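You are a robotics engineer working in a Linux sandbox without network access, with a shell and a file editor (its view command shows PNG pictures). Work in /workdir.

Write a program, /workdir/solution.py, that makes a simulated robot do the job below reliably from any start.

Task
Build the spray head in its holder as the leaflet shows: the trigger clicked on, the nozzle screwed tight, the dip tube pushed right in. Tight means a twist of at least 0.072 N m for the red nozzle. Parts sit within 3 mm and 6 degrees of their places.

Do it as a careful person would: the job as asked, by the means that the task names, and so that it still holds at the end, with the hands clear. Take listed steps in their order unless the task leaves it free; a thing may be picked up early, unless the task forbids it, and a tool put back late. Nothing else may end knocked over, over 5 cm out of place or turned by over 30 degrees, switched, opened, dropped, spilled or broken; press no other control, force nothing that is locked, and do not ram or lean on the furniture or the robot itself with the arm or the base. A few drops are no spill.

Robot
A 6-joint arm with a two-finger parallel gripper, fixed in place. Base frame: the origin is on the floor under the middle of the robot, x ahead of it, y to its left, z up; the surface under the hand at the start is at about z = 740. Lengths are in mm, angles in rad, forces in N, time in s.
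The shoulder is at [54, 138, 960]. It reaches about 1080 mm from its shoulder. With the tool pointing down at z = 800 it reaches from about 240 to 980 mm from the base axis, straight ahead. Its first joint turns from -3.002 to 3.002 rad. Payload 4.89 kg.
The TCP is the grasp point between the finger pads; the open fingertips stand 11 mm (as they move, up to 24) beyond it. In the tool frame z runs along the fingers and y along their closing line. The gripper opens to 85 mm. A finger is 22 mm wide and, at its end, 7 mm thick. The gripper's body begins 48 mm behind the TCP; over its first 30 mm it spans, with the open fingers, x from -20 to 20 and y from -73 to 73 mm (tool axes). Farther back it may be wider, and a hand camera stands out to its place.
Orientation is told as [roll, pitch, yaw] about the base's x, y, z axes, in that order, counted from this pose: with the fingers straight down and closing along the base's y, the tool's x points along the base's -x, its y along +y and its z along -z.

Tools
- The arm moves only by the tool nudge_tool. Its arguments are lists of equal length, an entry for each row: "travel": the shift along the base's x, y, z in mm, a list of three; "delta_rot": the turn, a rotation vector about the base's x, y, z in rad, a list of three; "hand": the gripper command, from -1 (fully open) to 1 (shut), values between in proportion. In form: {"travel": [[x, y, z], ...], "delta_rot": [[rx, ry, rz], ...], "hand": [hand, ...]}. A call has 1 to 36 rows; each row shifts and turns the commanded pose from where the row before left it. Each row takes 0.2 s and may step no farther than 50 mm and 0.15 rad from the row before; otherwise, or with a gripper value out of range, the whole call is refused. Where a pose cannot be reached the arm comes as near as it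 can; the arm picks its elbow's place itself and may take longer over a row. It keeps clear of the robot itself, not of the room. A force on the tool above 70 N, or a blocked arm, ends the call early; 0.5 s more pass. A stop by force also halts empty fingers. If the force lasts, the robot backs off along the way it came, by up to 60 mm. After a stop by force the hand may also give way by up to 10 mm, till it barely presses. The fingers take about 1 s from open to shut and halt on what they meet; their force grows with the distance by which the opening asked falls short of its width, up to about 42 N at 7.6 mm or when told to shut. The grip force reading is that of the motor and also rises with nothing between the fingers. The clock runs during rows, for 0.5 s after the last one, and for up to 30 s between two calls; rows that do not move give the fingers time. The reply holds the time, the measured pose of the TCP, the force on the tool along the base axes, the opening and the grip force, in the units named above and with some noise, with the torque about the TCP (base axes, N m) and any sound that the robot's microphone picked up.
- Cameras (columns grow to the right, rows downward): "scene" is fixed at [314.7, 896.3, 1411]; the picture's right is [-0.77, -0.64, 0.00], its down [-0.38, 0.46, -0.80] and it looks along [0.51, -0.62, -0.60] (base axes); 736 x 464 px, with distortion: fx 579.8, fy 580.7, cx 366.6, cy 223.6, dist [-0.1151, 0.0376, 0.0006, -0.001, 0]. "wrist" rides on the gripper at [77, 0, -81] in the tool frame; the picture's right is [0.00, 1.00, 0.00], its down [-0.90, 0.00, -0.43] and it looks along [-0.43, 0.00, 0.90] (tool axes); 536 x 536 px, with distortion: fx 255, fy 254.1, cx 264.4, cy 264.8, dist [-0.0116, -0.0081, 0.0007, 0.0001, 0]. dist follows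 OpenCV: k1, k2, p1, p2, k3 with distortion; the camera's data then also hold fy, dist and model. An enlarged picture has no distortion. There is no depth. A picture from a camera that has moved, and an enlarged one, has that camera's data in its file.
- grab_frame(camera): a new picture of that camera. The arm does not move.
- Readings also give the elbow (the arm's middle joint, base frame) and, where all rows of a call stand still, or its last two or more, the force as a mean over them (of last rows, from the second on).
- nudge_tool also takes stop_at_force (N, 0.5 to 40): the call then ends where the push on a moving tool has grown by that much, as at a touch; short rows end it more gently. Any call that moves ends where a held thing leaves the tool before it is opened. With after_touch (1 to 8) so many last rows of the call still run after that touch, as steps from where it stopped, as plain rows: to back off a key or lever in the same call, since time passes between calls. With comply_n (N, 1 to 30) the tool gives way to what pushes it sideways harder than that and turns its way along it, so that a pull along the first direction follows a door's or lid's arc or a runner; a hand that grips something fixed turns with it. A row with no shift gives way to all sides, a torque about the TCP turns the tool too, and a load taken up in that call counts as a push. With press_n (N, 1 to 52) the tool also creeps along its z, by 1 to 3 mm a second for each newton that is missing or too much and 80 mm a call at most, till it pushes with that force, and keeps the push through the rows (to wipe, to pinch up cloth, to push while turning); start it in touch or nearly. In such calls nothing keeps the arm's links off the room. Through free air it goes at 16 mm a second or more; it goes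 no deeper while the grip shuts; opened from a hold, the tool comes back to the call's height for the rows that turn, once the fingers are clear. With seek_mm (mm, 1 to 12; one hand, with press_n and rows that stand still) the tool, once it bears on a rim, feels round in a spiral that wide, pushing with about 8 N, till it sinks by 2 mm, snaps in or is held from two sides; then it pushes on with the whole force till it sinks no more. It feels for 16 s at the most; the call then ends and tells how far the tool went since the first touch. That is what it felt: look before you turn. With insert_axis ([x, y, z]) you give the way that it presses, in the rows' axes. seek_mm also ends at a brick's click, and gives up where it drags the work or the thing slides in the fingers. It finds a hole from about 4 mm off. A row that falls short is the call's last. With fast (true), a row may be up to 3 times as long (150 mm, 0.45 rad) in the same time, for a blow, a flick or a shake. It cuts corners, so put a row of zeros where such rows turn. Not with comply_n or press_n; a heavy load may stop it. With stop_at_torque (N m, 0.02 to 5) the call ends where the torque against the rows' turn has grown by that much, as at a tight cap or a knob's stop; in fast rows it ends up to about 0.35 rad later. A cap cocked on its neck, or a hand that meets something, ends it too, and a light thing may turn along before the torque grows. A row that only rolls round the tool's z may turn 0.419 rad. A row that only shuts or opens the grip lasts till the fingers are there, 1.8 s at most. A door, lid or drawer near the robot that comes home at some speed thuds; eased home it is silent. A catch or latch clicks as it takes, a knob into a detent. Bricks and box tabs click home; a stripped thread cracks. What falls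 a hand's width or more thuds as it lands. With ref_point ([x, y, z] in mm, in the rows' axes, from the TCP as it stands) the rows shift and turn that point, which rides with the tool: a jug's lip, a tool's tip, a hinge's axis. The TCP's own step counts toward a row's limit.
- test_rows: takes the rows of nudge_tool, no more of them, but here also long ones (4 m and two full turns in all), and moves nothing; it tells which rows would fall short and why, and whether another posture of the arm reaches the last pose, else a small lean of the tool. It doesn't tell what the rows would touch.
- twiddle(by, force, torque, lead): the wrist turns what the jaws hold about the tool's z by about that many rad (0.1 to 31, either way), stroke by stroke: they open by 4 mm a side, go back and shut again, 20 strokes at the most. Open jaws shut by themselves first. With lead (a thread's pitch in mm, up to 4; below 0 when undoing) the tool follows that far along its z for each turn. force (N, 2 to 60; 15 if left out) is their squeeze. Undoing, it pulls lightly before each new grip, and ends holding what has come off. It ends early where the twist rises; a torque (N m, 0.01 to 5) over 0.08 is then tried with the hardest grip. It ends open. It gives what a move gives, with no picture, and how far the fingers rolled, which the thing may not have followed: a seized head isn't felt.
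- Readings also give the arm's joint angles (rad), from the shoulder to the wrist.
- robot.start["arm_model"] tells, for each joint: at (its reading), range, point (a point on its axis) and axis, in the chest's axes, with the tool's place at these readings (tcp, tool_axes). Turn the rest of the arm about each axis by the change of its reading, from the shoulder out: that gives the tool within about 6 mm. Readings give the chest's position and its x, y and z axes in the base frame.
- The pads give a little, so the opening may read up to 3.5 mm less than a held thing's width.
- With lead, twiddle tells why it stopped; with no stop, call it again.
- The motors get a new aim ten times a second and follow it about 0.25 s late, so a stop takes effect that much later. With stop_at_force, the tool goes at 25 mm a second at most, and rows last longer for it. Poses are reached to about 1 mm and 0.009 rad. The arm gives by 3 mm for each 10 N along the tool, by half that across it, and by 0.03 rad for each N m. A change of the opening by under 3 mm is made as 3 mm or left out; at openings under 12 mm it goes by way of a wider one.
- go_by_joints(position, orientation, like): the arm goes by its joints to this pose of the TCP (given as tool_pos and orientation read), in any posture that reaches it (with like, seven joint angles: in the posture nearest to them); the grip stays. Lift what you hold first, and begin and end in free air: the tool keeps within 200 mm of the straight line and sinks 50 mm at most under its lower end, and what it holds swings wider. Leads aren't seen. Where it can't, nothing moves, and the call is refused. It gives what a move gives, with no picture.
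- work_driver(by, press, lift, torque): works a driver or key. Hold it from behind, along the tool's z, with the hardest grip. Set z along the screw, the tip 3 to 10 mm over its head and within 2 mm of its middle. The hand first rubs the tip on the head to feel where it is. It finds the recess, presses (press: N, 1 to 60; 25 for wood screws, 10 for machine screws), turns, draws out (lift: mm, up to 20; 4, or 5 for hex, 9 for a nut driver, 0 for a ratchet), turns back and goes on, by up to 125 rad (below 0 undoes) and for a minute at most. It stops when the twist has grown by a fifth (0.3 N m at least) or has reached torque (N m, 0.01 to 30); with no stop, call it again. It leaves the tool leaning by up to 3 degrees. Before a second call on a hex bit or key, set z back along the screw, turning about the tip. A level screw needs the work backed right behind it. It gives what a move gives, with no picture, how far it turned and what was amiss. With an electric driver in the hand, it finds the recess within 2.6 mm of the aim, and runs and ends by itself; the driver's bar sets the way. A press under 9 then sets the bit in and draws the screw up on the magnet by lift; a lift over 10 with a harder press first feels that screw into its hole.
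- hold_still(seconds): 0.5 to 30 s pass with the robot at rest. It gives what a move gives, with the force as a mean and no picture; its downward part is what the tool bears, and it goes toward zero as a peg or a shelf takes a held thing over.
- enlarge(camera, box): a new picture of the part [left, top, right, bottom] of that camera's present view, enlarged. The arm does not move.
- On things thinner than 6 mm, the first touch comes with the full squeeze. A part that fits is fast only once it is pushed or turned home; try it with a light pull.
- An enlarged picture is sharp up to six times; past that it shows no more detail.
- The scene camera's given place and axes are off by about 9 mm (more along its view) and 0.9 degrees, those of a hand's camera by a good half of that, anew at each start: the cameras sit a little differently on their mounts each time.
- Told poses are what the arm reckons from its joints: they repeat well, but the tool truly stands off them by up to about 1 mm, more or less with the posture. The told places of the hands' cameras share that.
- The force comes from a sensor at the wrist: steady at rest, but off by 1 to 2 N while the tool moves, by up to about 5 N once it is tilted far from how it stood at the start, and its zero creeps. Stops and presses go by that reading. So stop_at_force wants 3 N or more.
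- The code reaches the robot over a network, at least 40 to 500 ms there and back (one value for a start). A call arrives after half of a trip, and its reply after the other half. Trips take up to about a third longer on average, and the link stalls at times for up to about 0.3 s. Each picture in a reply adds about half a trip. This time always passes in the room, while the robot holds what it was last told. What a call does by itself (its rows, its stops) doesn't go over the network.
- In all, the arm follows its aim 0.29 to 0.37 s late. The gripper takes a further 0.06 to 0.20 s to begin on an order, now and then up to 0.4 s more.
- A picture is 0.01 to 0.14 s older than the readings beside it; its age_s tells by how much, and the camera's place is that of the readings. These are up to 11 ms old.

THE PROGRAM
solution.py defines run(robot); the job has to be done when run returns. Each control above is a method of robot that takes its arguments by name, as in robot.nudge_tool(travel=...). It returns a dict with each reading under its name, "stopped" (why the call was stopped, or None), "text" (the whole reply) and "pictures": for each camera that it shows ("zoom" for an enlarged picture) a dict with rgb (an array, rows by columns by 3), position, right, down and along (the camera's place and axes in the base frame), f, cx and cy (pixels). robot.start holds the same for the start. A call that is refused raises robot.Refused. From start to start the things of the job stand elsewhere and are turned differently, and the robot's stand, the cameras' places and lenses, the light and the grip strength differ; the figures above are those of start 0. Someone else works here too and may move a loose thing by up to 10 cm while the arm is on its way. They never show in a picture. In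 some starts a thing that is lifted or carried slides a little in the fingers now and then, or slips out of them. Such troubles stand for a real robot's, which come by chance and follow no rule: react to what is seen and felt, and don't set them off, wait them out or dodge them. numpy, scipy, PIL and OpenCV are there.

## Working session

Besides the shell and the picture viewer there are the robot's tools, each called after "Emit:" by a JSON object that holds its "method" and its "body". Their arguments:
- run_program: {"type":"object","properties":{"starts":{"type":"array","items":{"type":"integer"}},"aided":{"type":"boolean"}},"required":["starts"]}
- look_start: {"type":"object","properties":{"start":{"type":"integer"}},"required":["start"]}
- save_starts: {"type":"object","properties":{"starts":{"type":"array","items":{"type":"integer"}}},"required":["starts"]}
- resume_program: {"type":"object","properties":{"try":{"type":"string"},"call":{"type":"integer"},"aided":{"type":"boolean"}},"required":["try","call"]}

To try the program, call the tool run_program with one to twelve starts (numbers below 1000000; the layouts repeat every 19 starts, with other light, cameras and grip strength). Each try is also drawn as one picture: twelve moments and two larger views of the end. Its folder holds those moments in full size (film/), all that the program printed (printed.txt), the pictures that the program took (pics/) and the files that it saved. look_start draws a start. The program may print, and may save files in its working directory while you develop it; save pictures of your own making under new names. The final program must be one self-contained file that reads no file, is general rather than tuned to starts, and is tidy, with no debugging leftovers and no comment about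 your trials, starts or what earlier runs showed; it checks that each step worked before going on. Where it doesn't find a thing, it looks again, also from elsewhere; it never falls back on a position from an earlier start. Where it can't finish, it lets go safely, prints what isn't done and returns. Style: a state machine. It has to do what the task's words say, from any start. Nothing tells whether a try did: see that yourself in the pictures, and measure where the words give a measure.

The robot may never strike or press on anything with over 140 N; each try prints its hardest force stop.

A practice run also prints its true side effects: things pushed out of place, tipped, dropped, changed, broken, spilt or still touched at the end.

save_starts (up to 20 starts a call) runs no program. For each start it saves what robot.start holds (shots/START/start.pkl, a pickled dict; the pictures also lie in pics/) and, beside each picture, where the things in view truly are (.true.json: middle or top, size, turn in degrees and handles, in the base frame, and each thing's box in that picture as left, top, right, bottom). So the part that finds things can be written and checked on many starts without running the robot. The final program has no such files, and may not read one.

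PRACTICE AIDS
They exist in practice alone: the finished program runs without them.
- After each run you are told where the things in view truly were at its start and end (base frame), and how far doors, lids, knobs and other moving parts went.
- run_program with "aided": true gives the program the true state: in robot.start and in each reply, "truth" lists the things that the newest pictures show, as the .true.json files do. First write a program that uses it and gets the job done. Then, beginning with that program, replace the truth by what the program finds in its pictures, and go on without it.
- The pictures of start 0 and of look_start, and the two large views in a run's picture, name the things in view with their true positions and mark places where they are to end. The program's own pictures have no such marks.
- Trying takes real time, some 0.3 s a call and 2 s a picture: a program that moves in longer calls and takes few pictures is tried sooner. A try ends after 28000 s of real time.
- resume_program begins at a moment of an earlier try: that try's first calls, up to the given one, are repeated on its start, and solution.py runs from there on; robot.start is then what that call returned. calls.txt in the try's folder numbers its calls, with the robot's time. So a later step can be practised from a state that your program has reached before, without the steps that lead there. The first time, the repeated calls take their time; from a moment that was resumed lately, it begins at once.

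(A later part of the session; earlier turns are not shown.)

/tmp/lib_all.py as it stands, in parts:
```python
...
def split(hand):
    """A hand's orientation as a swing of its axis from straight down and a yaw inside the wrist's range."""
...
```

Emit:
{"method": "run_program", "body": {"starts": [271,272,273,274,275,276,277,278,279,280,281,282]}}

```text
start 271: the program ran to its end; ended at 900 s after 456 calls; force stops 0; side effects: none; picture: runs/051_start271/film.png
truly, at the start (base frame, mm): spray head holder middle [574.0, 315.0, 772.0], turned -61.0 degrees; pump body middle [607.0, 584.0, 785.0], turned -18.0 degrees; steel spring middle [457.0, 68.0, 756.0], turned -154.0 degrees; blue piston middle [481.0, 130.0, 761.0], turned -3.0 degrees; orange swirl pin middle [492.0, 96.0, 759.0], turned 115.0 degrees; white dip tube middle [466.0, 173.0, 752.0], turned -174.0 degrees; green trigger middle [523.0, 514.0, 757.0], turned 165.0 degrees; red nozzle middle [728.0, 58.0, 750.0], turned 89.0 degrees; blue work board middle [565.0, 317.0, 755.0], turned -90.0 degrees
truly, at the end (base frame, mm): spray head holder middle [574.0, 316.0, 772.0], turned -61.0 degrees; pump body middle [548.0, 361.0, 809.0], turned -61.0 degrees; blue piston middle [548.0, 363.0, 819.0], turned -51.0 degrees; white dip tube middle [598.0, 273.0, 789.0], turned -61.0 degrees; green trigger middle [552.0, 355.0, 834.0], turned -60.0 degrees; red nozzle middle [536.0, 383.0, 844.0], turned 1.0 degrees; blue work board middle [566.0, 317.0, 755.0], turned -90.0 degrees; leaflet middle [866.0, 402.0, 873.0], turned -95.0 degrees
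setback: the spring has moved
setback: the part has left the fingers
done: the spray head is built

start 272: the program ran to its end; ended at 577 s after 289 calls; force stops 0; side effects: none; picture: runs/051_start272/film.png
truly, at the start (base frame, mm): spray head holder middle [634.0, 350.0, 772.0], turned 36.0 degrees; pump body middle [639.0, 610.0, 785.0], turned 179.0 degrees; steel spring middle [610.0, 44.0, 756.0], turned 6.0 degrees; blue piston middle [741.0, 159.0, 761.0], turned -18.0 degrees; orange swirl pin middle [602.0, 115.0, 759.0], turned -53.0 degrees; white dip tube middle [541.0, 182.0, 754.0], turned -172.0 degrees; green trigger middle [529.0, 554.0, 757.0], turned 81.0 degrees; red nozzle middle [672.0, 70.0, 760.0], turned 20.0 degrees
truly, at the end (base frame, mm): spray head holder middle [634.0, 350.0, 772.0], turned 36.0 degrees; pump body middle [592.0, 319.0, 809.0], turned 35.0 degrees; blue piston middle [591.0, 319.0, 819.0], turned -25.0 degrees; white dip tube middle [674.0, 378.0, 789.0], turned 36.0 degrees; green trigger middle [598.0, 324.0, 834.0], turned 35.0 degrees; red nozzle middle [572.0, 305.0, 844.0], turned 15.0 degrees; blue work board middle [613.0, 321.0, 755.0], turned -90.0 degrees; leaflet middle [891.0, 269.0, 873.0], turned -84.0 degrees
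done: the spray head is built

start 273: the program ran to its end; ended at 711 s after 338 calls; force stops 0; side effects: none; picture: runs/051_start273/film.png
truly, at the start (base frame, mm): spray head holder middle [790.0, 420.0, 772.0], turned -90.0 degrees; pump body middle [851.0, 687.0, 785.0], turned -99.0 degrees; steel spring middle [738.0, 162.0, 756.0], turned 31.0 degrees; blue piston middle [848.0, 198.0, 761.0], turned -54.0 degrees; orange swirl pin middle [861.0, 406.0, 759.0], turned 137.0 degrees; white dip tube middle [660.0, 188.0, 754.0], turned 106.0 degrees; green trigger middle [717.0, 644.0, 757.0], turned -55.0 degrees; red nozzle middle [841.0, 143.0, 760.0], turned 155.0 degrees
truly, at the end (base frame, mm): spray head holder middle [790.0, 420.0, 772.0], turned -90.0 degrees; pump body middle [790.0, 473.0, 809.0], turned -90.0 degrees; blue piston middle [790.0, 474.0, 819.0], turned 16.0 degrees; white dip tube middle [790.0, 372.0, 789.0], turned -90.0 degrees; green trigger middle [790.0, 465.0, 834.0], turned -90.0 degrees; red nozzle middle [790.0, 498.0, 844.0], turned 144.0 degrees; blue work board middle [770.0, 420.0, 755.0], turned -90.0 degrees; leaflet middle [1068.0, 469.0, 873.0], turned -102.0 degrees
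done: the spray head is built

start 274: the program ran to its end; ended at 764 s after 409 calls; force stops 0; side effects: none; picture: runs/051_start274/film.png
truly, at the start (base frame, mm): spray head holder middle [699.0, 351.0, 772.0], turned -78.0 degrees; pump body middle [687.0, 553.0, 785.0], turned 6.0 degrees; steel spring middle [615.0, 41.0, 756.0], turned -123.0 degrees; blue piston middle [546.0, 182.0, 761.0], turned 37.0 degrees; orange swirl pin middle [725.0, 88.0, 759.0], turned 81.0 degrees; white dip tube middle [590.0, 138.0, 764.0], turned -90.0 degrees; green trigger middle [631.0, 500.0, 757.0], turned 5.0 degrees; red nozzle middle [834.0, 38.0, 750.0], turned -95.0 degrees; blue work board middle [670.0, 320.0, 755.0], turned -90.0 degrees
truly, at the end (base frame, mm): spray head holder middle [699.0, 352.0, 772.0], turned -78.0 degrees; pump body middle [689.0, 403.0, 809.0], turned -78.0 degrees; blue piston middle [688.0, 404.0, 819.0], turned 122.0 degrees; white dip tube middle [709.0, 304.0, 789.0], turned -78.0 degrees; green trigger middle [690.0, 396.0, 834.0], turned -79.0 degrees; red nozzle middle [683.0, 428.0, 844.0], turned -7.0 degrees; blue work board middle [670.0, 320.0, 755.0], turned -90.0 degrees; leaflet middle [929.0, 315.0, 873.0], turned -91.0 degrees
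setback: the part has left the fingers
setback: the nozzle has moved
done: the spray head is built

start 275: the program ran to its end; ended at 776 s after 376 calls; force stops 0; side effects: none; picture: runs/051_start275/film.png
truly, at the start (base frame, mm): spray head holder middle [694.0, 381.0, 772.0], turned -79.0 degrees; pump body middle [758.0, 617.0, 785.0], turned 82.0 degrees; steel spring middle [526.0, 58.0, 747.0], turned 177.0 degrees; blue piston middle [791.0, 160.0, 761.0], turned -124.0 degrees; orange swirl pin middle [635.0, 172.0, 759.0], turned 150.0 degrees; white dip tube middle [572.0, 84.0, 765.0], turned 71.0 degrees; green trigger middle [595.0, 513.0, 765.0], turned -90.0 degrees; red nozzle middle [761.0, 47.0, 760.0], turned -113.0 degrees; blue work board middle [670.0, 320.0, 755.0], turned -90.0 degrees
truly, at the end (base frame, mm): spray head holder middle [694.0, 382.0, 772.0], turned -79.0 degrees; pump body middle [684.0, 433.0, 809.0], turned -78.0 degrees; blue piston middle [684.0, 435.0, 819.0], turned -42.0 degrees; white dip tube middle [704.0, 334.0, 789.0], turned -79.0 degrees; green trigger middle [686.0, 426.0, 834.0], turned -78.0 degrees; red nozzle middle [679.0, 458.0, 844.0], turned -103.0 degrees; blue work board middle [670.0, 320.0, 755.0], turned -90.0 degrees; leaflet middle [959.0, 266.0, 873.0], turned -79.0 degrees
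setback: the body met something above its seat
setback: the tube is not held as planned
done: the spray head is built

start 276: the program ran to its end; ended at 862 s after 361 calls; force stops 0; side effects: none; picture: runs/051_start276/film.png
truly, at the start (base frame, mm): spray head holder middle [534.0, 311.0, 772.0], turned -18.0 degrees; pump body middle [663.0, 537.0, 785.0], turned -54.0 degrees; steel spring middle [438.0, 71.0, 756.0], turned -47.0 degrees; blue piston middle [681.0, 93.0, 761.0], turned -52.0 degrees; orange swirl pin middle [563.0, 175.0, 759.0], turned -161.0 degrees; white dip tube middle [466.0, 139.0, 752.0], turned 147.0 degrees; green trigger middle [495.0, 513.0, 765.0], turned -90.0 degrees; red nozzle middle [697.0, -20.0, 750.0], turned -141.0 degrees; blue work board middle [570.0, 320.0, 755.0], turned -90.0 degrees
truly, at the end (base frame, mm): spray head holder middle [534.0, 311.0, 772.0], turned -18.0 degrees; pump body middle [484.0, 327.0, 809.0], turned -18.0 degrees; blue piston middle [483.0, 327.0, 819.0], turned -53.0 degrees; white dip tube middle [580.0, 295.0, 789.0], turned -18.0 degrees; green trigger middle [491.0, 324.0, 834.0], turned -19.0 degrees; red nozzle middle [460.0, 335.0, 844.0], turned -113.0 degrees; blue work board middle [570.0, 320.0, 755.0], turned -90.0 degrees; leaflet middle [873.0, 413.0, 873.0], turned -90.0 degrees
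setback: the part has left the fingers
done: the spray head is built

start 277: the program ran to its end; ended at 750 s after 398 calls; force stops 0; side effects: none; picture: runs/051_start277/film.png
truly, at the start (base frame, mm): spray head holder middle [637.0, 264.0, 772.0], turned -106.0 degrees; pump body middle [717.0, 513.0, 785.0], turned 84.0 degrees; steel spring middle [595.0, 17.0, 756.0], turned -142.0 degrees; blue piston middle [589.0, 119.0, 761.0], turned -30.0 degrees; orange swirl pin middle [665.0, 54.0, 759.0], turned -133.0 degrees; white dip tube middle [496.0, 163.0, 754.0], turned -109.0 degrees; green trigger middle [576.0, 440.0, 757.0], turned -53.0 degrees; red nozzle middle [763.0, -8.0, 750.0], turned -89.0 degrees; blue work board middle [612.0, 272.0, 755.0], turned -91.0 degrees
truly, at the end (base frame, mm): spray head holder middle [638.0, 264.0, 772.0], turned -106.0 degrees; pump body middle [652.0, 315.0, 809.0], turned -106.0 degrees; white dip tube middle [625.0, 217.0, 789.0], turned -106.0 degrees; green trigger middle [650.0, 308.0, 834.0], turned -105.0 degrees; red nozzle middle [659.0, 339.0, 844.0], turned 179.0 degrees; blue work board middle [612.0, 272.0, 755.0], turned -91.0 degrees; leaflet middle [933.0, 263.0, 873.0], turned -82.0 degrees
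setback: the spring has moved
setback: the trigger is not home
done: the spray head is built

start 278: the program ran to its end; ended at 739 s after 374 calls; force stops 0; side effects: none; picture: runs/051_start278/film.png
truly, at the start (base frame, mm): spray head holder middle [711.0, 327.0, 772.0], turned 27.0 degrees; pump body middle [747.0, 625.0, 785.0], turned 166.0 degrees; steel spring middle [614.0, 45.0, 756.0], turned -40.0 degrees; blue piston middle [586.0, 185.0, 761.0], turned 16.0 degrees; orange swirl pin middle [831.0, 162.0, 759.0], turned 61.0 degrees; white dip tube middle [610.0, 130.0, 753.0], turned 8.0 degrees; green trigger middle [645.0, 513.0, 765.0], turned -90.0 degrees; red nozzle middle [880.0, 18.0, 750.0], turned 91.0 degrees; blue work board middle [720.0, 320.0, 755.0], turned -90.0 degrees
truly, at the end (base frame, mm): spray head holder middle [711.0, 327.0, 772.0], turned 28.0 degrees; pump body middle [664.0, 302.0, 809.0], turned 27.0 degrees; blue piston middle [664.0, 301.0, 819.0], turned 35.0 degrees; white dip tube middle [754.0, 349.0, 789.0], turned 28.0 degrees; green trigger middle [671.0, 305.0, 834.0], turned 27.0 degrees; red nozzle middle [642.0, 291.0, 844.0], turned 15.0 degrees; blue work board middle [720.0, 320.0, 755.0], turned -90.0 degrees; leaflet middle [1026.0, 322.0, 873.0], turned -88.0 degrees
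done: the spray head is built

start 279: the program ran to its end; ended at 580 s after 296 calls; force stops 0; side effects: none; picture: runs/051_start279/film.png
truly, at the start (base frame, mm): spray head holder middle [576.0, 338.0, 772.0], turned -95.0 degrees; pump body middle [638.0, 666.0, 785.0], turned 0.0 degrees; steel spring middle [482.0, 95.0, 756.0], turned 60.0 degrees; blue piston middle [652.0, 267.0, 761.0], turned -104.0 degrees; orange swirl pin middle [530.0, 149.0, 759.0], turned -135.0 degrees; white dip tube middle [443.0, 327.0, 753.0], turned -79.0 degrees; green trigger middle [506.0, 594.0, 757.0], turned 129.0 degrees; red nozzle middle [637.0, 95.0, 760.0], turned 48.0 degrees
truly, at the end (base frame, mm): spray head holder middle [577.0, 339.0, 772.0], turned -95.0 degrees; pump body middle [582.0, 391.0, 809.0], turned -94.0 degrees; blue piston middle [582.0, 392.0, 819.0], turned -47.0 degrees; white dip tube middle [574.0, 290.0, 789.0], turned -95.0 degrees; green trigger middle [581.0, 383.0, 834.0], turned -94.0 degrees; red nozzle middle [584.0, 416.0, 844.0], turned 53.0 degrees; blue work board middle [570.0, 370.0, 755.0], turned -90.0 degrees; leaflet middle [845.0, 457.0, 873.0], turned -89.0 degrees
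done: the spray head is built

start 280: the program ran to its end; ended at 834 s after 392 calls; force stops 0; side effects: none; picture: runs/051_start280/film.png
truly, at the start (base frame, mm): spray head holder middle [672.0, 399.0, 772.0], turned -60.0 degrees; pump body middle [829.0, 559.0, 785.0], turned -37.0 degrees; steel spring middle [863.0, 92.0, 747.0], turned -85.0 degrees; blue piston middle [872.0, 341.0, 747.0], turned 95.0 degrees; orange swirl pin middle [616.0, 140.0, 759.0], turned 170.0 degrees; white dip tube middle [614.0, 251.0, 753.0], turned -2.0 degrees; green trigger middle [641.0, 584.0, 757.0], turned 150.0 degrees; red nozzle middle [821.0, 98.0, 760.0], turned -132.0 degrees
truly, at the end (base frame, mm): spray head holder middle [672.0, 399.0, 772.0], turned -60.0 degrees; pump body middle [645.0, 444.0, 809.0], turned -60.0 degrees; blue piston middle [645.0, 445.0, 819.0], turned -3.0 degrees; white dip tube middle [697.0, 357.0, 789.0], turned -60.0 degrees; green trigger middle [649.0, 438.0, 834.0], turned -60.0 degrees; red nozzle middle [633.0, 466.0, 844.0], turned -105.0 degrees; blue work board middle [720.0, 370.0, 755.0], turned -90.0 degrees; leaflet middle [1034.0, 412.0, 873.0], turned -100.0 degrees
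setback: the part has left the fingers
done: the spray head is built

start 281: the program ran to its end; ended at 617 s after 312 calls; force stops 0; side effects: none; picture: runs/051_start281/film.png
truly, at the start (base frame, mm): spray head holder middle [638.0, 353.0, 772.0], turned -91.0 degrees; pump body middle [715.0, 501.0, 785.0], turned 173.0 degrees; steel spring middle [505.0, 106.0, 756.0], turned -100.0 degrees; blue piston middle [723.0, 231.0, 761.0], turned -24.0 degrees; orange swirl pin middle [491.0, 301.0, 759.0], turned 6.0 degrees; white dip tube middle [475.0, 204.0, 750.0], turned 76.0 degrees; green trigger middle [549.0, 557.0, 757.0], turned -165.0 degrees; red nozzle middle [738.0, 107.0, 760.0], turned 74.0 degrees
truly, at the end (base frame, mm): spray head holder middle [638.0, 354.0, 772.0], turned -91.0 degrees; pump body middle [639.0, 406.0, 809.0], turned -91.0 degrees; blue piston middle [639.0, 407.0, 819.0], turned 45.0 degrees; white dip tube middle [638.0, 305.0, 789.0], turned -90.0 degrees; green trigger middle [639.0, 399.0, 834.0], turned -90.0 degrees; red nozzle middle [639.0, 431.0, 844.0], turned 75.0 degrees; blue work board middle [618.0, 354.0, 755.0], turned -91.0 degrees; leaflet middle [907.0, 302.0, 873.0], turned -100.0 degrees
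done: the spray head is built

start 282: the program ran to its end; ended at 737 s after 353 calls; force stops 0; side effects: none; picture: runs/051_start282/film.png
truly, at the start (base frame, mm): spray head holder middle [628.0, 261.0, 772.0], turned 38.0 degrees; pump body middle [643.0, 516.0, 785.0], turned 120.0 degrees; steel spring middle [769.0, 16.0, 746.0], turned -95.0 degrees; blue piston middle [493.0, 187.0, 761.0], turned 160.0 degrees; orange swirl pin middle [627.0, 109.0, 759.0], turned -138.0 degrees; white dip tube middle [495.0, 72.0, 754.0], turned 98.0 degrees; green trigger middle [536.0, 436.0, 757.0], turned 6.0 degrees; red nozzle middle [715.0, 10.0, 760.0], turned -1.0 degrees
truly, at the end (base frame, mm): spray head holder middle [628.0, 261.0, 772.0], turned 38.0 degrees; pump body middle [587.0, 228.0, 809.0], turned 38.0 degrees; blue piston middle [586.0, 227.0, 819.0], turned -175.0 degrees; white dip tube middle [667.0, 290.0, 789.0], turned 38.0 degrees; green trigger middle [593.0, 233.0, 834.0], turned 38.0 degrees; red nozzle middle [567.0, 213.0, 844.0], turned -5.0 degrees; blue work board middle [623.0, 256.0, 755.0], turned -93.0 degrees; leaflet middle [924.0, 257.0, 873.0], turned -96.0 degrees
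done: the spray head is built
```

```bash
cd /workdir && grep -n -B14 -A22 "setback:" runs/051_start275/debug.txt | cut -c1-170; grep "AFTER\|insert " runs/051_start277/debug.txt | cut -c1-140
```

```text
15-[25] study holder 0.887 [695.2  382.21 748.7 ] x->-78.5 z[-0. -0.  1.] middle [695.2  382.21 771.6 ] 
16-[32]   examine ['0.41(0.83/1.0/1)', '0.40(0.82/1.0/1)', '-0.96(0.38/-0.9/-9)', '0.41(0.83/1.0/1)', '0.41(0.83/1.0/1)']
17-[32] study body 0.832 [755.87 593.07 748.7 ] x->82.4 z[-0.  0.  1.] middle [759.16 617.85 784.7 ] 
18-[32] STATE plan body t=64 cpu=29
19-[32] plan True 12 5.36 33 [754.3  581.22 790.48] x->-97.6 z[ 0.05   0.377 -0.925] 4.837 [-11.95  -0.    41.78] x->180.0 z[ 0.38  -0.    -0.925]
20-[32] STATE pick body t=64 cpu=29
21-[35] confirm body False 0.81 [-0.15  2.38  0.  ] -0.001
22-[35] line up [-0.18  2.38  0.  ] [-0. -0. -0.]
23-[37] confirm body False 0.83 [ 0.15 -0.1   0.  ] 0.001
24-[37] line up [ 0.18 -0.1   0.  ] [-0. -0.  0.]
25-[41] gripped 24.1 of 24 short 0.0 standoff 59 [1.5 0.9 0.1] [-0.16, 0.12, 0.09]
26-[42] STATE carry body t=87 cpu=29
27-[43] in hand body 0.82 [-0.05 -0.27 -0.  ] [0.01 0.   0.  ]
28-[43] in hand body 0.84 [ 1.28 -0.3  -2.36] [ 0.   -0.01  0.01]
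29:[47] setback: the body met something above its seat
30-[47] STATE recover body t=101 cpu=30
31-[48] in hand body 0.5 [2.86 0.04 0.  ] [-0. -0. -0.]
32-[48] in hand body 0.75 [1.95 0.05 5.22] [0.   0.15 0.  ]
33-[49] STATE find body t=106 cpu=30
34-[56] study holder 0.884 [695.1  382.19 748.7 ] x->-78.5 z[-0. -0.  1.] middle [695.1  382.19 771.6 ] 
35-[56] STATE replan body t=118 cpu=39
36-[56] STATE carry body t=118 cpu=39
37-[57] in hand body 0.69 [ 0.49 -0.08  0.  ] [-0.  0.  0.]
38-[57] in hand body 0.81 [ 0.59 -0.08  5.18] [0.   0.16 0.  ]
39-[60] in hand body 0.8 [ 0.51 -0.02  0.  ] [-0.  0. -0.]
40-[60] in hand body 0.82 [-0.4   0.05  2.09] [-0.    0.06 -0.  ]
41-[61] confirm holder False 0.8 [-1.12 -0.19  0.  ] -0.004
42-[61] line up [-0.62 -0.49  0.33] [-0.  0. -0.]
43-[62] STATE insert body t=138 cpu=39
44-[64]   stopped: stopped in row 22: the force on the tool changed by as much as was asked; the commanded pose now lies on the row's line, as far along as the tool got
45-[66] insert 0.4 0 0 out 0.596 [ 1.5 -0.5  0.7]
46-[66] STATE release body t=147 cpu=40
47-[68] STATE inspect body t=151 cpu=40
48-[75] base 0.835 [1.07 0.51 0.  ] 0.002
49-[75] AFTER body 0.848 0.731 [ 0.16 -0.23] [0.09] 0.004 False 0.282  
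50-[75] STATE find spring t=166 cpu=42
51-[84]   examine ['0.27(0.77/1.0/1)', '0.26(0.75/-1.0/1)', '0.26(0.79/1.0/-2)', '0.26(0.75/1.0/1)']
--
190-[285] study tube 0.967 [548.33  14.22 774.84] x->162.3 z[ 0.332  0.934 -0.131] middle [573.58  85.21 764.85] 
191-[285] STATE plan tube t=597 cpu=90
192-[285] plan True 1 5.688 15 [565.52  62.56 788.99] x->70.4 z[-0.044 -0.124 -0.991] 6.277 [-20.77   0.    49.  ] x->91.6 z[ 1. -0.  0.]
193-[285] STATE pick tube t=597 cpu=90
194-[288] confirm tube False 0.95 [-1.29 -0.29  0.  ] -0.003
195-[288] line up [-1.16 -0.34  0.  ] [-0.  0. -0.]
196-[290] confirm tube False 0.96 [0.1  0.29 0.  ] 0.001
197-[290] line up [0.07 0.3  0.  ] [-0.  0.  0.]
198-[294] gripped 6.1 of 6 short 0.0 standoff 15 [ 0.2  0.3 -0.1] [-0.03, 0.04, 0.01]
199-[295] STATE carry tube t=622 cpu=90
200-[297] in hand tube 0.81 [-0.59 -0.24 -0.  ] [ 0. -0.  0.]
201-[297] in hand tube 0.9 [-0.64 -0.23 -1.03] [0. 0. 0.]
202-[302] in hand tube 0.25 [ 1.56  0.2  -0.  ] [ 0.01  0.   -0.  ]
203-[302] in hand tube 0.34 [ 1.63  0.45 -3.26] [-0.   -0.15 -0.  ]
204:[302] setback: the tube is not held as planned
205-[302] STATE recover tube t=636 cpu=92
206-[303] STATE replan tube t=639 cpu=92
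207-[303] STATE put_down tube t=639 cpu=92
208-[306]   stopped: stopped in row 8: the force on the tool changed by as much as was asked; the commanded pose now lies on the row's line, as far along as the tool got
209-[308]   stopped: stopped in row 4: the force on the tool changed by as much as was asked; the commanded pose now lies on the row's line, as far along as the tool got
210-[310]   stopped: stopped in row 4: the force on the tool changed by as much as was asked; the commanded pose now lies on the row's line, as far along as the tool got
211-[312]   stopped: stopped in row 4: the force on the tool changed by as much as was asked; the commanded pose now lies on the row's line, as far along as the tool got
212-[314]   stopped: stopped in row 4: the force on the tool changed by as much as was asked; the commanded pose now lies on the row's line, as far along as the tool got
213-[315] put down [0.45 0.17 2.31]
214-[317] STATE find tube t=668 cpu=93
215-[325] study holder 0.899 [695.22 382.04 748.7 ] x->-78.7 z[-0. -0.  1.] middle [695.22 382.04 771.6 ] 
216-[332]   examine ['0.59(0.99/0.0/1)', '-0.11(0.69/-0.0/-4)', '0.59(0.99/0.0/1)', '0.58(0.99/0.0/1)']
217-[332] study tube 0.99 [731.82 227.08 751.7 ] x->-146.1 z[-1.    -0.001  0.028] middle [655.85 226.99 753.79] 
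218-[332] STATE plan tube t=698 cpu=106
219-[332] plan True 1 6.846 15 [683.41 227.02 773.81] x->-179.9 z[-0.028 -0.    -1.   ] 6.277 [-20.77   0.    49.  ] x->84.5 z[ 1. -0. -0.]
220-[332] STATE pick tube t=698 cpu=106
221-[335] confirm tube False 1.0 [-0.18 -0.24  0.  ] -0.0
222-[335] line up [-0.18 -0.23  0.  ] [-0. -0. -0.]
223-[339] gripped 6.1 of 6 short 0.0 standoff 15 [ 0.4  0.  -0.3] [-0.03, 0.06, 0.01]
224-[340] STATE carry tube t=716 cpu=106
225-[342] in hand tube 0.93 [ 1.43 -0.03 -0.  ] [-0. -0. -0.]
226-[342] in hand tube 1.0 [ 1.35 -0.02 -0.48] [-0.01  0.   -0.  ]
[48] STATE insert body t=98 cpu=33
[52] insert 0.4 0 0 out 0.53 [ 0.2 -0.7  1.5]
[61] AFTER body 0.875 0.734 [ 0.01 -0.25] [0.63] 0.004 False 0.25  
[97] STATE insert spring t=182 cpu=46
[99] insert 0 0 0 out 18.021 [ 0.4 -0.7  1.1]
[108] AFTER spring 0.686 0.612 [1.46 0.41] [0.1] 0.016 False 1.61  
[129] STATE insert piston t=234 cpu=54
[131] insert 0 0 0 out -1.562 [ 0.5 -1.   3.1]
[140] AFTER piston 0.889 0.68 [-0.29 -0.31] [0.28] 0.003 False 0.427  
[165] STATE insert trigger t=292 cpu=61
[168] insert 0 0 0 out -0.768 [-0.7 -1.1  0.8]
[188] AFTER trigger 0.831 0.618 [-2.43 -0.59] [1.36] 0.007 False 2.527  
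[194] AFTER trigger 0.866 0.645 [-2.62 -0.35] [0.6] 0.011 False 2.775  
[209] STATE insert trigger t=367 cpu=66
[212] insert 0 0 0 out 0.861 [-0.2 -1.1  2.4]
[229] AFTER trigger 0.853 0.617 [0.02 0.28] [-0.52] 0.008 True 0.278  
[250] STATE insert pin t=436 cpu=73
[252] insert 0 0 0 out -1.619 [0.1 0.1 2.9]
[261] AFTER pin 0.763 0.619 [0.04 0.16] [-0.24] 0.023 False 0.163  
[328] STATE insert nozzle t=578 cpu=93
[331] insert 0 0 0 out 4.669 [ 0.  -0.9  1.5]
[341] AFTER nozzle 0.804 0.694 [-0.06 -0.06] [-0.04] 0.017 True 0.255  
[376] STATE insert tube t=716 cpu=104
[378] insert 0 0 0 out 2.115 [-0.8 -1.1  0.7]
[394] AFTER tube 0.967 0.755 [-0.49 -0.23] [-0.15] 0.004 True 0.814  
```

View /workdir/runs/051_start277/film.png

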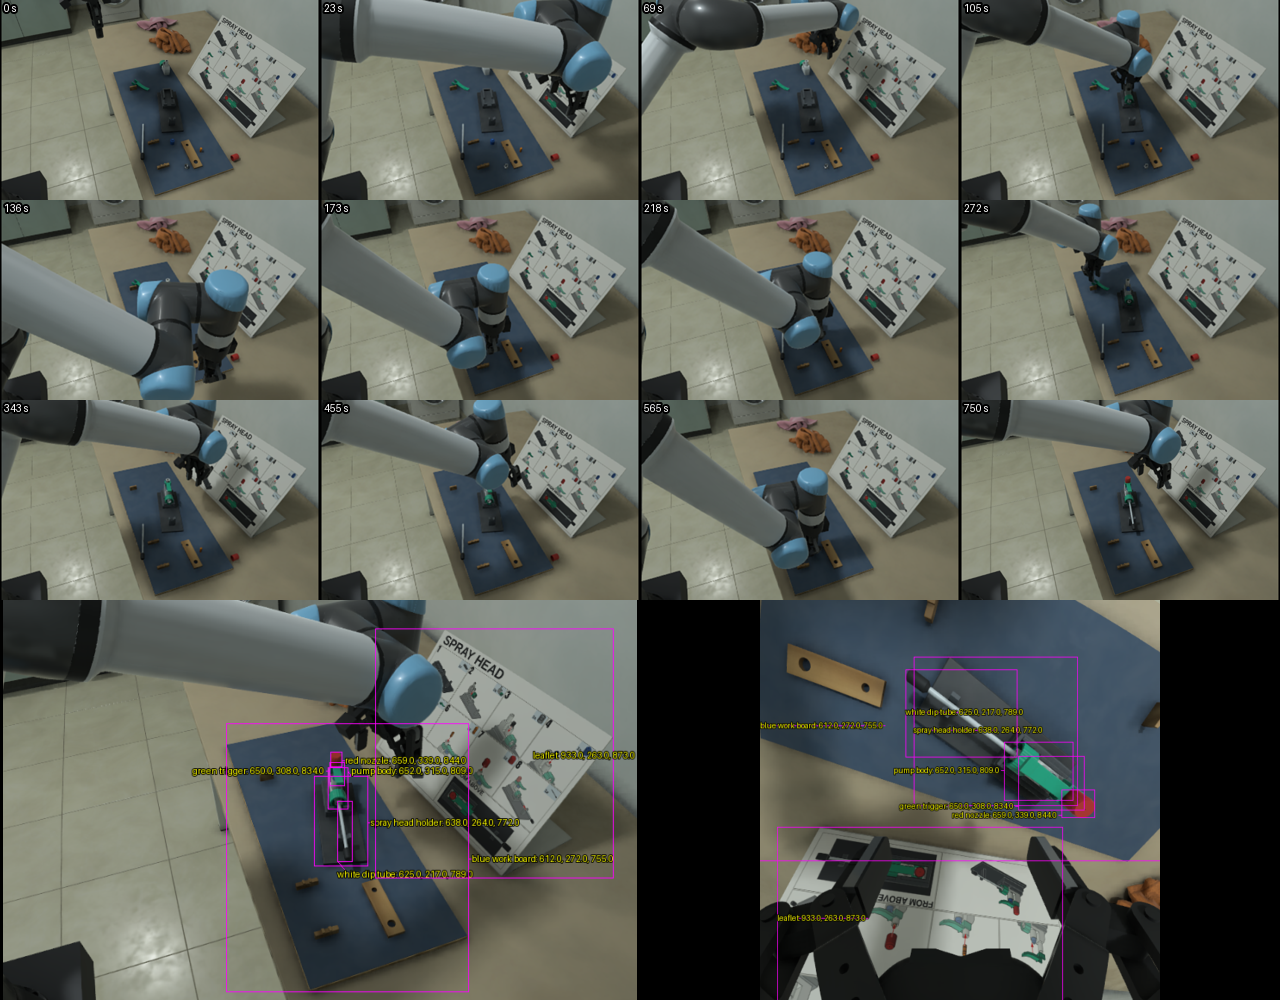

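```bash
cd /workdir && python3 - <<'E'
import re,glob,numpy as np
R=[]
for f in sorted(glob.glob('runs/04[2678]_*/debug.txt')+glob.glob('runs/05[01]_*/debug.txt')):
    L=open(f).read().split('\n'); cur=None; part=None
    for l in L:
        m=re.match(r'\[\d+\] study holder .* x->(\S+)',l)
        if m: a=np.radians(float(m[1])); X=np.array([np.cos(a),np.sin(a),0]); Y=np.array([-X[1],X[0],0])
        m=re.match(r'\[\d+\] STATE (\w+) (\w*)',l)
        if m: st,part=m[1],m[2]; continue
        if part!='trigger': continue
        m=re.match(r'\[\d+\] plan True (\d+).* x->(\S+) z\[[^\]]*\]$',l)
        if m: cur=dict(g=m[1],side=m[2],ins=[],P=[],hand=[])
        if not cur: continue
        m=re.match(r'\[\d+\] in hand trigger (\S+) \[(.*?)\] \[(.*?)\]',l)
        if m: v=list(map(float,m[2].split())); cur['hand'].append((float(m[1]),v[0],v[2]))
        m=re.match(r'\[\d+\] insert (\S+) (\S+) 0 out (\S+)',l)
        if m: cur['ins'].append((float(m[1]),float(m[2]),round(float(m[3]),1)))
        m=re.match(r'\[\d+\] press \[(.*?)\] (\S+) \[(.*?)\]',l)
        if m: cur['P'].append((np.array(m[1].split(),float),np.array(m[3].split(),float)))
        m=re.match(r'\[\d+\] AFTER trigger \S+ \S+ (\[.*?\]) (\[.*?\]) \S+ (\w+)',l)
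        if m:
            if cur['P']:
                d,F=cur['P'][-1]; s=cur['hand'][-1][1]-cur['hand'][-2][1]
                R.append((m[3]=='True',d@X,F@X,d@Y,F@Y,s,cur['ins'][-1][2],*cur['ins'][-1][:2]))
                print(f[5:17],cur['g'],cur['side'],m[3],'dx %.1f Fx %.1f dy %.1f Fy %.1f slid-firm %.1f'%R[-1][1:6],cur['ins'][-1],len(cur['ins']))
            cur=None
R=np.array(R); ok=R[:,0]>0
print(R[ok].mean(0).round(2),R[ok].std(0).round(2)); print(np.corrcoef(R[ok][:,[1,2,5,6]].T).round(2))
E
```

```text
042_start212 0 180.0 True dx 0.2 Fx 4.3 dy 0.7 Fy -3.2 slid-firm 1.1 (0.0, 0.0, 0.6) 1
042_start213 0 -180.0 True dx 0.5 Fx -0.9 dy -1.5 Fy 2.5 slid-firm 0.1 (0.0, -0.7, 0.9) 2
042_start214 0 180.0 True dx 0.1 Fx 0.8 dy 0.5 Fy -3.3 slid-firm -0.2 (0.0, -0.7, 1.3) 2
042_start215 0 -180.0 True dx 0.5 Fx -2.9 dy 0.0 Fy 1.8 slid-firm -0.1 (0.0, 0.0, 1.2) 1
042_start216 0 -180.0 True dx 0.7 Fx 2.8 dy 0.4 Fy -1.9 slid-firm 0.7 (0.0, 0.7, 0.9) 3
042_start217 0 -180.0 True dx 0.0 Fx 1.1 dy 0.7 Fy -4.4 slid-firm -0.3 (0.0, 0.0, 1.0) 1
042_start218 0 -180.0 True dx -0.5 Fx 1.0 dy 1.0 Fy -4.3 slid-firm 0.3 (0.0, -0.7, 0.4) 2
042_start219 0 -180.0 False dx 1.1 Fx -3.2 dy 0.6 Fy -1.7 slid-firm 1.3 (0.0, -0.7, -1.2) 2
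042_start219 0 180.0 True dx 0.4 Fx 0.0 dy 0.1 Fy -3.3 slid-firm 0.7 (0.0, 0.0, 0.5) 1
042_start221 0 -180.0 True dx -0.5 Fx -6.7 dy 0.1 Fy 0.7 slid-firm 0.3 (0.0, 0.0, 0.9) 1
042_start222 0 180.0 True dx -0.5 Fx -0.8 dy 0.1 Fy -2.3 slid-firm 0.4 (0.0, 0.0, 1.3) 1
042_start223 0 -180.0 True dx -0.5 Fx 2.1 dy 0.7 Fy -4.4 slid-firm 0.5 (0.0, 0.0, -0.3) 1
046_start220 4 -180.0 False dx -1.3 Fx 2.7 dy 0.6 Fy -2.5 slid-firm 0.3 (0.0, -0.7, 0.3) 2
046_start220 0 180.0 True dx -0.5 Fx 0.7 dy 0.4 Fy -4.0 slid-firm 0.4 (0.0, 0.0, 0.8) 1
046_start224 0 -180.0 True dx 1.0 Fx 3.8 dy 0.6 Fy -1.2 slid-firm 0.6 (0.0, 0.0, 0.4) 1
046_start225 0 180.0 True dx 0.6 Fx -2.1 dy 0.0 Fy 2.7 slid-firm -0.0 (0.0, 0.7, 1.2) 3
046_start226 4 -180.0 False dx -0.8 Fx -0.7 dy 1.2 Fy -0.6 slid-firm 0.1 (0.0, 0.0, -0.2) 1
046_start226 0 -180.0 True dx -0.2 Fx -0.5 dy 0.8 Fy -1.4 slid-firm 0.2 (0.0, 0.0, 1.1) 1
046_start227 0 180.0 True dx -0.1 Fx -0.7 dy -0.5 Fy 4.8 slid-firm 0.1 (0.0, 0.0, 1.6) 1
046_start228 0 180.0 True dx 0.3 Fx -6.4 dy -0.4 Fy 0.2 slid-firm -0.1 (0.0, 0.0, 1.8) 1
046_start229 0 -180.0 True dx 0.3 Fx 2.4 dy -0.7 Fy 3.7 slid-firm 0.4 (0.0, 0.0, 0.3) 1
046_start230 0 -180.0 True dx 0.2 Fx 1.3 dy -0.3 Fy 4.2 slid-firm 0.2 (0.0, 0.0, 1.0) 1
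046_start231 0 -180.0 True dx -0.1 Fx 1.6 dy 0.4 Fy -2.6 slid-firm 0.7 (0.0, 0.0, 0.0) 1
046_start232 0 180.0 True dx 0.2 Fx -1.2 dy -0.4 Fy 4.7 slid-firm -0.3 (0.0, 0.0, 1.8) 1
046_start233 0 -180.0 True dx -0.1 Fx -0.1 dy 0.3 Fy -3.3 slid-firm 0.6 (0.0, 0.0, 0.6) 1
046_start234 0 -180.0 True dx 0.8 Fx -1.2 dy -0.4 Fy 1.4 slid-firm 0.2 (0.0, 1.4, 0.3) 7
047_start235 0 180.0 True dx -0.2 Fx -1.0 dy 0.5 Fy -1.0 slid-firm 0.4 (0.0, 0.0, 0.2) 1
047_start236 0 -180.0 True dx -0.1 Fx 2.4 dy 0.5 Fy -3.3 slid-firm 0.2 (0.0, -0.7, 0.3) 2
047_start237 0 -180.0 True dx -0.1 Fx 1.1 dy 0.9 Fy -1.7 slid-firm 0.6 (0.0, 0.0, -0.0) 1
047_start238 0 180.0 False dx 1.1 Fx -1.9 dy 1.6 Fy -2.1 slid-firm 1.2 (0.0, 0.0, -0.9) 1
047_start238 0 -180.0 True dx 0.3 Fx -1.4 dy 0.5 Fy -1.6 slid-firm 0.2 (0.0, 0.0, 1.1) 1
047_start239 4 -180.0 True dx -0.7 Fx 2.5 dy 0.1 Fy -0.9 slid-firm 0.1 (0.0, 0.0, 0.6) 1
047_start240 0 180.0 True dx 0.8 Fx -1.3 dy -0.1 Fy 1.6 slid-firm 0.7 (0.0, 0.0, 0.9) 1
047_start241 0 180.0 True dx -0.3 Fx 2.5 dy 0.9 Fy -1.1 slid-firm 1.4 (0.0, 0.0, 0.4) 1
047_start242 0 180.0 True dx -0.4 Fx 1.2 dy 0.9 Fy -3.9 slid-firm 0.2 (0.0, -0.7, 1.1) 2
047_start243 0 180.0 True dx -0.4 Fx -0.8 dy 1.0 Fy -3.4 slid-firm -0.2 (0.0, 0.7, 1.0) 3
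047_start244 0 -180.0 True dx 1.0 Fx 0.4 dy -1.0 Fy 1.0 slid-firm 1.0 (0.0, 0.0, 1.0) 1
047_start245 0 180.0 True dx 0.4 Fx 2.0 dy 0.8 Fy -1.0 slid-firm -0.2 (0.0, 0.0, 0.0) 1
047_start246 0 -180.0 True dx 0.2 Fx -0.8 dy -0.8 Fy 2.6 slid-firm 0.4 (0.0, 0.0, 0.6) 1
048_start247 0 180.0 True dx 0.9 Fx -2.5 dy -0.5 Fy 2.9 slid-firm 1.2 (0.0, 0.0, 0.7) 1
048_start248 0 180.0 True dx -0.2 Fx 3.0 dy -1.3 Fy 1.1 slid-firm 0.4 (0.0, 0.0, 0.3) 1
048_start249 0 180.0 True dx -0.1 Fx -0.2 dy -0.6 Fy 2.7 slid-firm 1.2 (0.0, 0.0, 0.2) 1
048_start250 0 180.0 True dx -0.5 Fx 0.6 dy -0.4 Fy -3.4 slid-firm -0.1 (0.0, -0.7, 1.1) 2
048_start251 0 180.0 True dx 0.1 Fx 2.8 dy -0.6 Fy 2.1 slid-firm 0.4 (0.0, 0.0, 1.6) 1
048_start252 0 180.0 True dx 0.1 Fx 0.6 dy 0.8 Fy -2.9 slid-firm 0.7 (0.0, 0.0, 0.7) 1
048_start253 0 180.0 True dx 0.6 Fx -1.1 dy 0.0 Fy 0.8 slid-firm 0.6 (0.0, 0.0, 1.2) 1
048_start254 0 180.0 True dx 0.0 Fx 0.8 dy 0.6 Fy -1.2 slid-firm 0.0 (0.0, 0.0, 1.0) 1
048_start255 0 180.0 True dx -0.7 Fx 1.5 dy 1.3 Fy -1.8 slid-firm -0.3 (0.0, 0.7, 1.0) 3
048_start256 0 -180.0 True dx 0.7 Fx 4.8 dy 0.7 Fy -2.7 slid-firm 1.6 (0.0, 0.0, 0.2) 1
048_start257 0 180.0 True dx 0.9 Fx 0.9 dy 0.9 Fy -0.9 slid-firm 0.3 (0.0, 0.0, 0.9) 1
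048_start258 4 -180.0 True dx 0.0 Fx 3.8 dy 0.3 Fy 0.1 slid-firm -0.4 (0.0, 0.0, 0.3) 1
050_start259 0 -180.0 True dx 0.5 Fx -2.4 dy 0.2 Fy 0.7 slid-firm 0.4 (0.0, 0.0, 0.3) 1
050_start260 0 -180.0 True dx 0.4 Fx 4.5 dy 0.4 Fy -3.2 slid-firm 1.0 (0.0, -0.7, 0.2) 2
050_start261 0 -180.0 True dx -0.3 Fx -1.4 dy 0.9 Fy -0.9 slid-firm 0.1 (0.0, 0.7, 0.8) 3
050_start262 0 -180.0 True dx -0.0 Fx 1.4 dy 0.2 Fy -3.6 slid-firm -0.2 (0.0, -0.7, 0.2) 2
050_start263 0 180.0 True dx 0.3 Fx -2.2 dy -0.1 Fy -0.1 slid-firm -0.3 (0.0, -0.7, 1.0) 2
050_start264 4 -180.0 False dx -0.6 Fx 0.8 dy 1.1 Fy -1.8 slid-firm 0.4 (0.0, 0.0, -0.7) 1
050_start264 0 -180.0 True dx -0.2 Fx -0.9 dy 0.6 Fy -1.2 slid-firm 0.6 (0.0, 0.0, 0.9) 1
050_start265 0 180.0 True dx -0.1 Fx 0.6 dy -0.6 Fy 0.7 slid-firm 0.6 (0.0, 0.0, 0.9) 1
050_start266 0 -180.0 True dx 0.4 Fx -2.0 dy -0.4 Fy 0.5 slid-firm 0.8 (0.0, 0.0, 0.9) 1
050_start267 0 -180.0 True dx -0.0 Fx 2.4 dy -0.6 Fy 2.1 slid-firm 0.7 (0.0, 0.0, 0.8) 1
050_start268 0 -180.0 True dx 0.1 Fx -1.0 dy -0.5 Fy 3.9 slid-firm -0.5 (0.0, 0.0, 1.2) 1
050_start269 0 180.0 True dx 0.4 Fx 4.0 dy 0.2 Fy -1.7 slid-firm -0.3 (0.0, 0.0, 0.9) 1
050_start270 0 180.0 True dx 0.0 Fx -0.8 dy -0.1 Fy 4.3 slid-firm 0.1 (0.0, 0.0, 1.3) 1
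051_start271 0 -180.0 True dx -0.2 Fx -0.1 dy 0.3 Fy -5.6 slid-firm -0.1 (0.0, -0.7, 0.7) 2
051_start272 0 -180.0 True dx 0.3 Fx -5.0 dy -0.3 Fy 1.3 slid-firm 0.7 (0.0, 0.0, 0.5) 1
051_start273 0 180.0 True dx 0.5 Fx -0.2 dy 0.2 Fy 0.2 slid-firm 0.5 (0.0, 0.0, 1.5) 1
051_start274 0 -180.0 True dx 0.2 Fx -0.4 dy 0.7 Fy -2.5 slid-firm 0.3 (0.0, 0.0, 1.6) 1
051_start275 0 180.0 True dx -0.1 Fx 0.3 dy 0.2 Fy -2.9 slid-firm 0.4 (0.0, 0.0, 0.3) 1
051_start276 0 180.0 True dx 0.9 Fx -1.5 dy 0.4 Fy -1.6 slid-firm 1.1 (0.0, 0.7, -0.2) 3
051_start277 4 -180.0 False dx -1.5 Fx 4.6 dy 0.8 Fy -3.0 slid-firm -0.1 (0.0, 0.0, -0.8) 1
051_start277 0 -180.0 True dx -0.0 Fx 6.0 dy 0.4 Fy -4.0 slid-firm 0.2 (0.0, 0.0, 0.9) 1
051_start278 0 180.0 True dx 0.6 Fx -5.0 dy 0.0 Fy 1.5 slid-firm 0.5 (0.0, 0.0, 0.6) 1
051_start279 0 180.0 True dx -0.3 Fx 1.4 dy 0.3 Fy -3.3 slid-firm 0.6 (0.0, 0.0, 0.8) 1
051_start280 0 -180.0 True dx 0.3 Fx -0.3 dy 0.4 Fy -1.1 slid-firm -0.2 (0.0, 0.0, 1.4) 1
051_start281 0 -180.0 True dx 0.4 Fx -0.4 dy 0.8 Fy -2.2 slid-firm 0.6 (0.0, 0.0, 0.5) 1
051_start282 0 180.0 True dx 1.1 Fx -2.1 dy -0.5 Fy 0.1 slid-firm 0.2 (0.0, 0.7, 1.2) 3
[ 1.    0.15  0.21  0.16 -0.67  0.35  0.78  0.   -0.01] [0.   0.44 2.41 0.59 2.55 0.44 0.47 0.   0.38]
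[[ 1.   -0.13  0.23  0.04]
 [-0.13  1.    0.13 -0.32]
 [ 0.23  0.13  1.   -0.42]
 [ 0.04 -0.32 -0.42  1.  ]]
```

```bash
cd /workdir && python3 dev/final.py; wc -l solution.py; grep -n "DBG\|dbg\|dov(\|truth\|pickle\|open(" solution.py; python3 -m pyflakes solution.py 2>&1 | head; awk 'length>120' solution.py | wc -l; grep -n "#" solution.py | grep -v -- "# ----" | cut -c1-170; tail -12 solution.py; md5sum solution.py
```

```text
1868 lines ['tr(', 'tr(']
1868 solution.py
python3.13: No module named pyflakes
0
133:        for landmark in self.landmarks:  # each as far as can be from those before
150:        for radius, frame in self.rings:  # what lies in a bore shows through its mouth
192:        (-11, 11, inner, outer + 6.6, back - 37, tip),              # pads
193:        (-8, 8, inner, outer + 11.5, back - 37, tip - 6.5),         # their backs
195:        (-14.5, 14.5, inner + 2, outer + 39, back - 58, tip - 37),  # finger joints
196:        (-20, 20, inner, 60, -48, tip - 52),                        # links
197:        (-20, 20, 0, 74, -100, -48),                                # palm
198:        (-42, 42, 0, 44, -200, -98),                                # flange
199:        (-56, -30, 0, 18, -123, -83),                               # plug
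200:        (35, 100, 0, 22, -130, -84)])                               # camera
217:# Places in the pump body's frame: z runs up the barrel, x toward the collar.
519:# Redness and greenness (logarithmic), counted from the board's blue.
527:# hues: a thing's colour, and that of its last solid if it differs; stances: how it can be put down;
528:# postures: how else it may be found; turns: how many headings are tried; score: the least match of its colour.
611:        self.mirages = []   # places where a closer look did not find a thing
612:        self.snags = []     # hand poses at which a grip has failed or a shove was tried
720:        if name == "spring":  # it mirrors its surroundings, but is dark between its coils
722:        if hues[0] == "grey":  # the rims of coloured things make thin grey lines
726:        if hues[0] == "grey" and name != "holder" and "holder" in self.poses:  # what lies on it is brighter
934:        poses = [shift(*(pose[:3, 3].round(1) - pose[:3, 3])) @ pose for pose in poses]  # rows count in 0.1 mm
960:        self.aim = shift(*(0.25 * (self.pose - self.aim)[:3, 3]).round(1)) @ self.aim  # keeps track of any drift
1017:# hand: its pose in the part's frame; fits: whether the part can be built in while held like this;
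1018:# flaw: how much less firm it is than a grip in the middle of the pads.
1024:REACH = 960  # from the base axis, with the fingers straight down on the board
1026:# Attitudes from which the trigger topples onto its belly, if it is held near its fork.
1304:# seat: the part's final pose on its base. Counted out along the seat's z, it stands free of the base at clear,
1305:# has entered it at entered and is set on at loose. mouth: the piece of the base that it is lined up with.
1318:CAMERA_SIDES = {"trigger": (-1, 0, 0), "tube": (0, 0, 1)}  # in the part's frame: from where the camera sees most
1319:SIDESTEPS = {  # along the seat's x and y, in the order in which they are tried
1324:STANDPOINTS = [((0, 0), (70, 95), (70, -95)), ((20, 25), (120, 40), (20, -70))]  # of the camera: back, left
1327:POOR = -2  # the merit of a hold that is only taken for want of any other
1328:MOST_DETOURS = 14  # setbacks and changes of grip, for each part
1338:        self.held = None                # the part's pose in the hand's frame
1339:        self.slack = 0                  # how far off that may be, once the part has slid
1340:        self.hold = self.place = None   # where the part is gripped, and where it is let go
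1341:        self.for_seat = False           # whether that place is its seat
1342:        self.fastened = False           # whether its click, twist or push has been felt
1343:        self.stroke = None              # the first and the last hand pose of a shove
1507:        doubt = 1.5 / shape.radius  # the depth of a small part is unsure; a long one shows it by its ends
1806:            aside = max(norm(across), norm(offset[:2, 3]))  # of the part's middle, and of the end that goes in
            self.retreat()

    def set_free(self):
        """The last resort: lowers what the hand holds until it rests, lets go and moves clear."""
        if self.gripping:
            self.arm.feel(-UP * (self.arm.pose[2, 3] - TABLE_Z), 3)
            self.arm.set_grip(self.hold.opening)
        self.arm.feel(UP * 80, 4)


def run(robot):
    Job(robot).run()
2f4291d4ad841d47c25f8a2d71f1217e  solution.py
```

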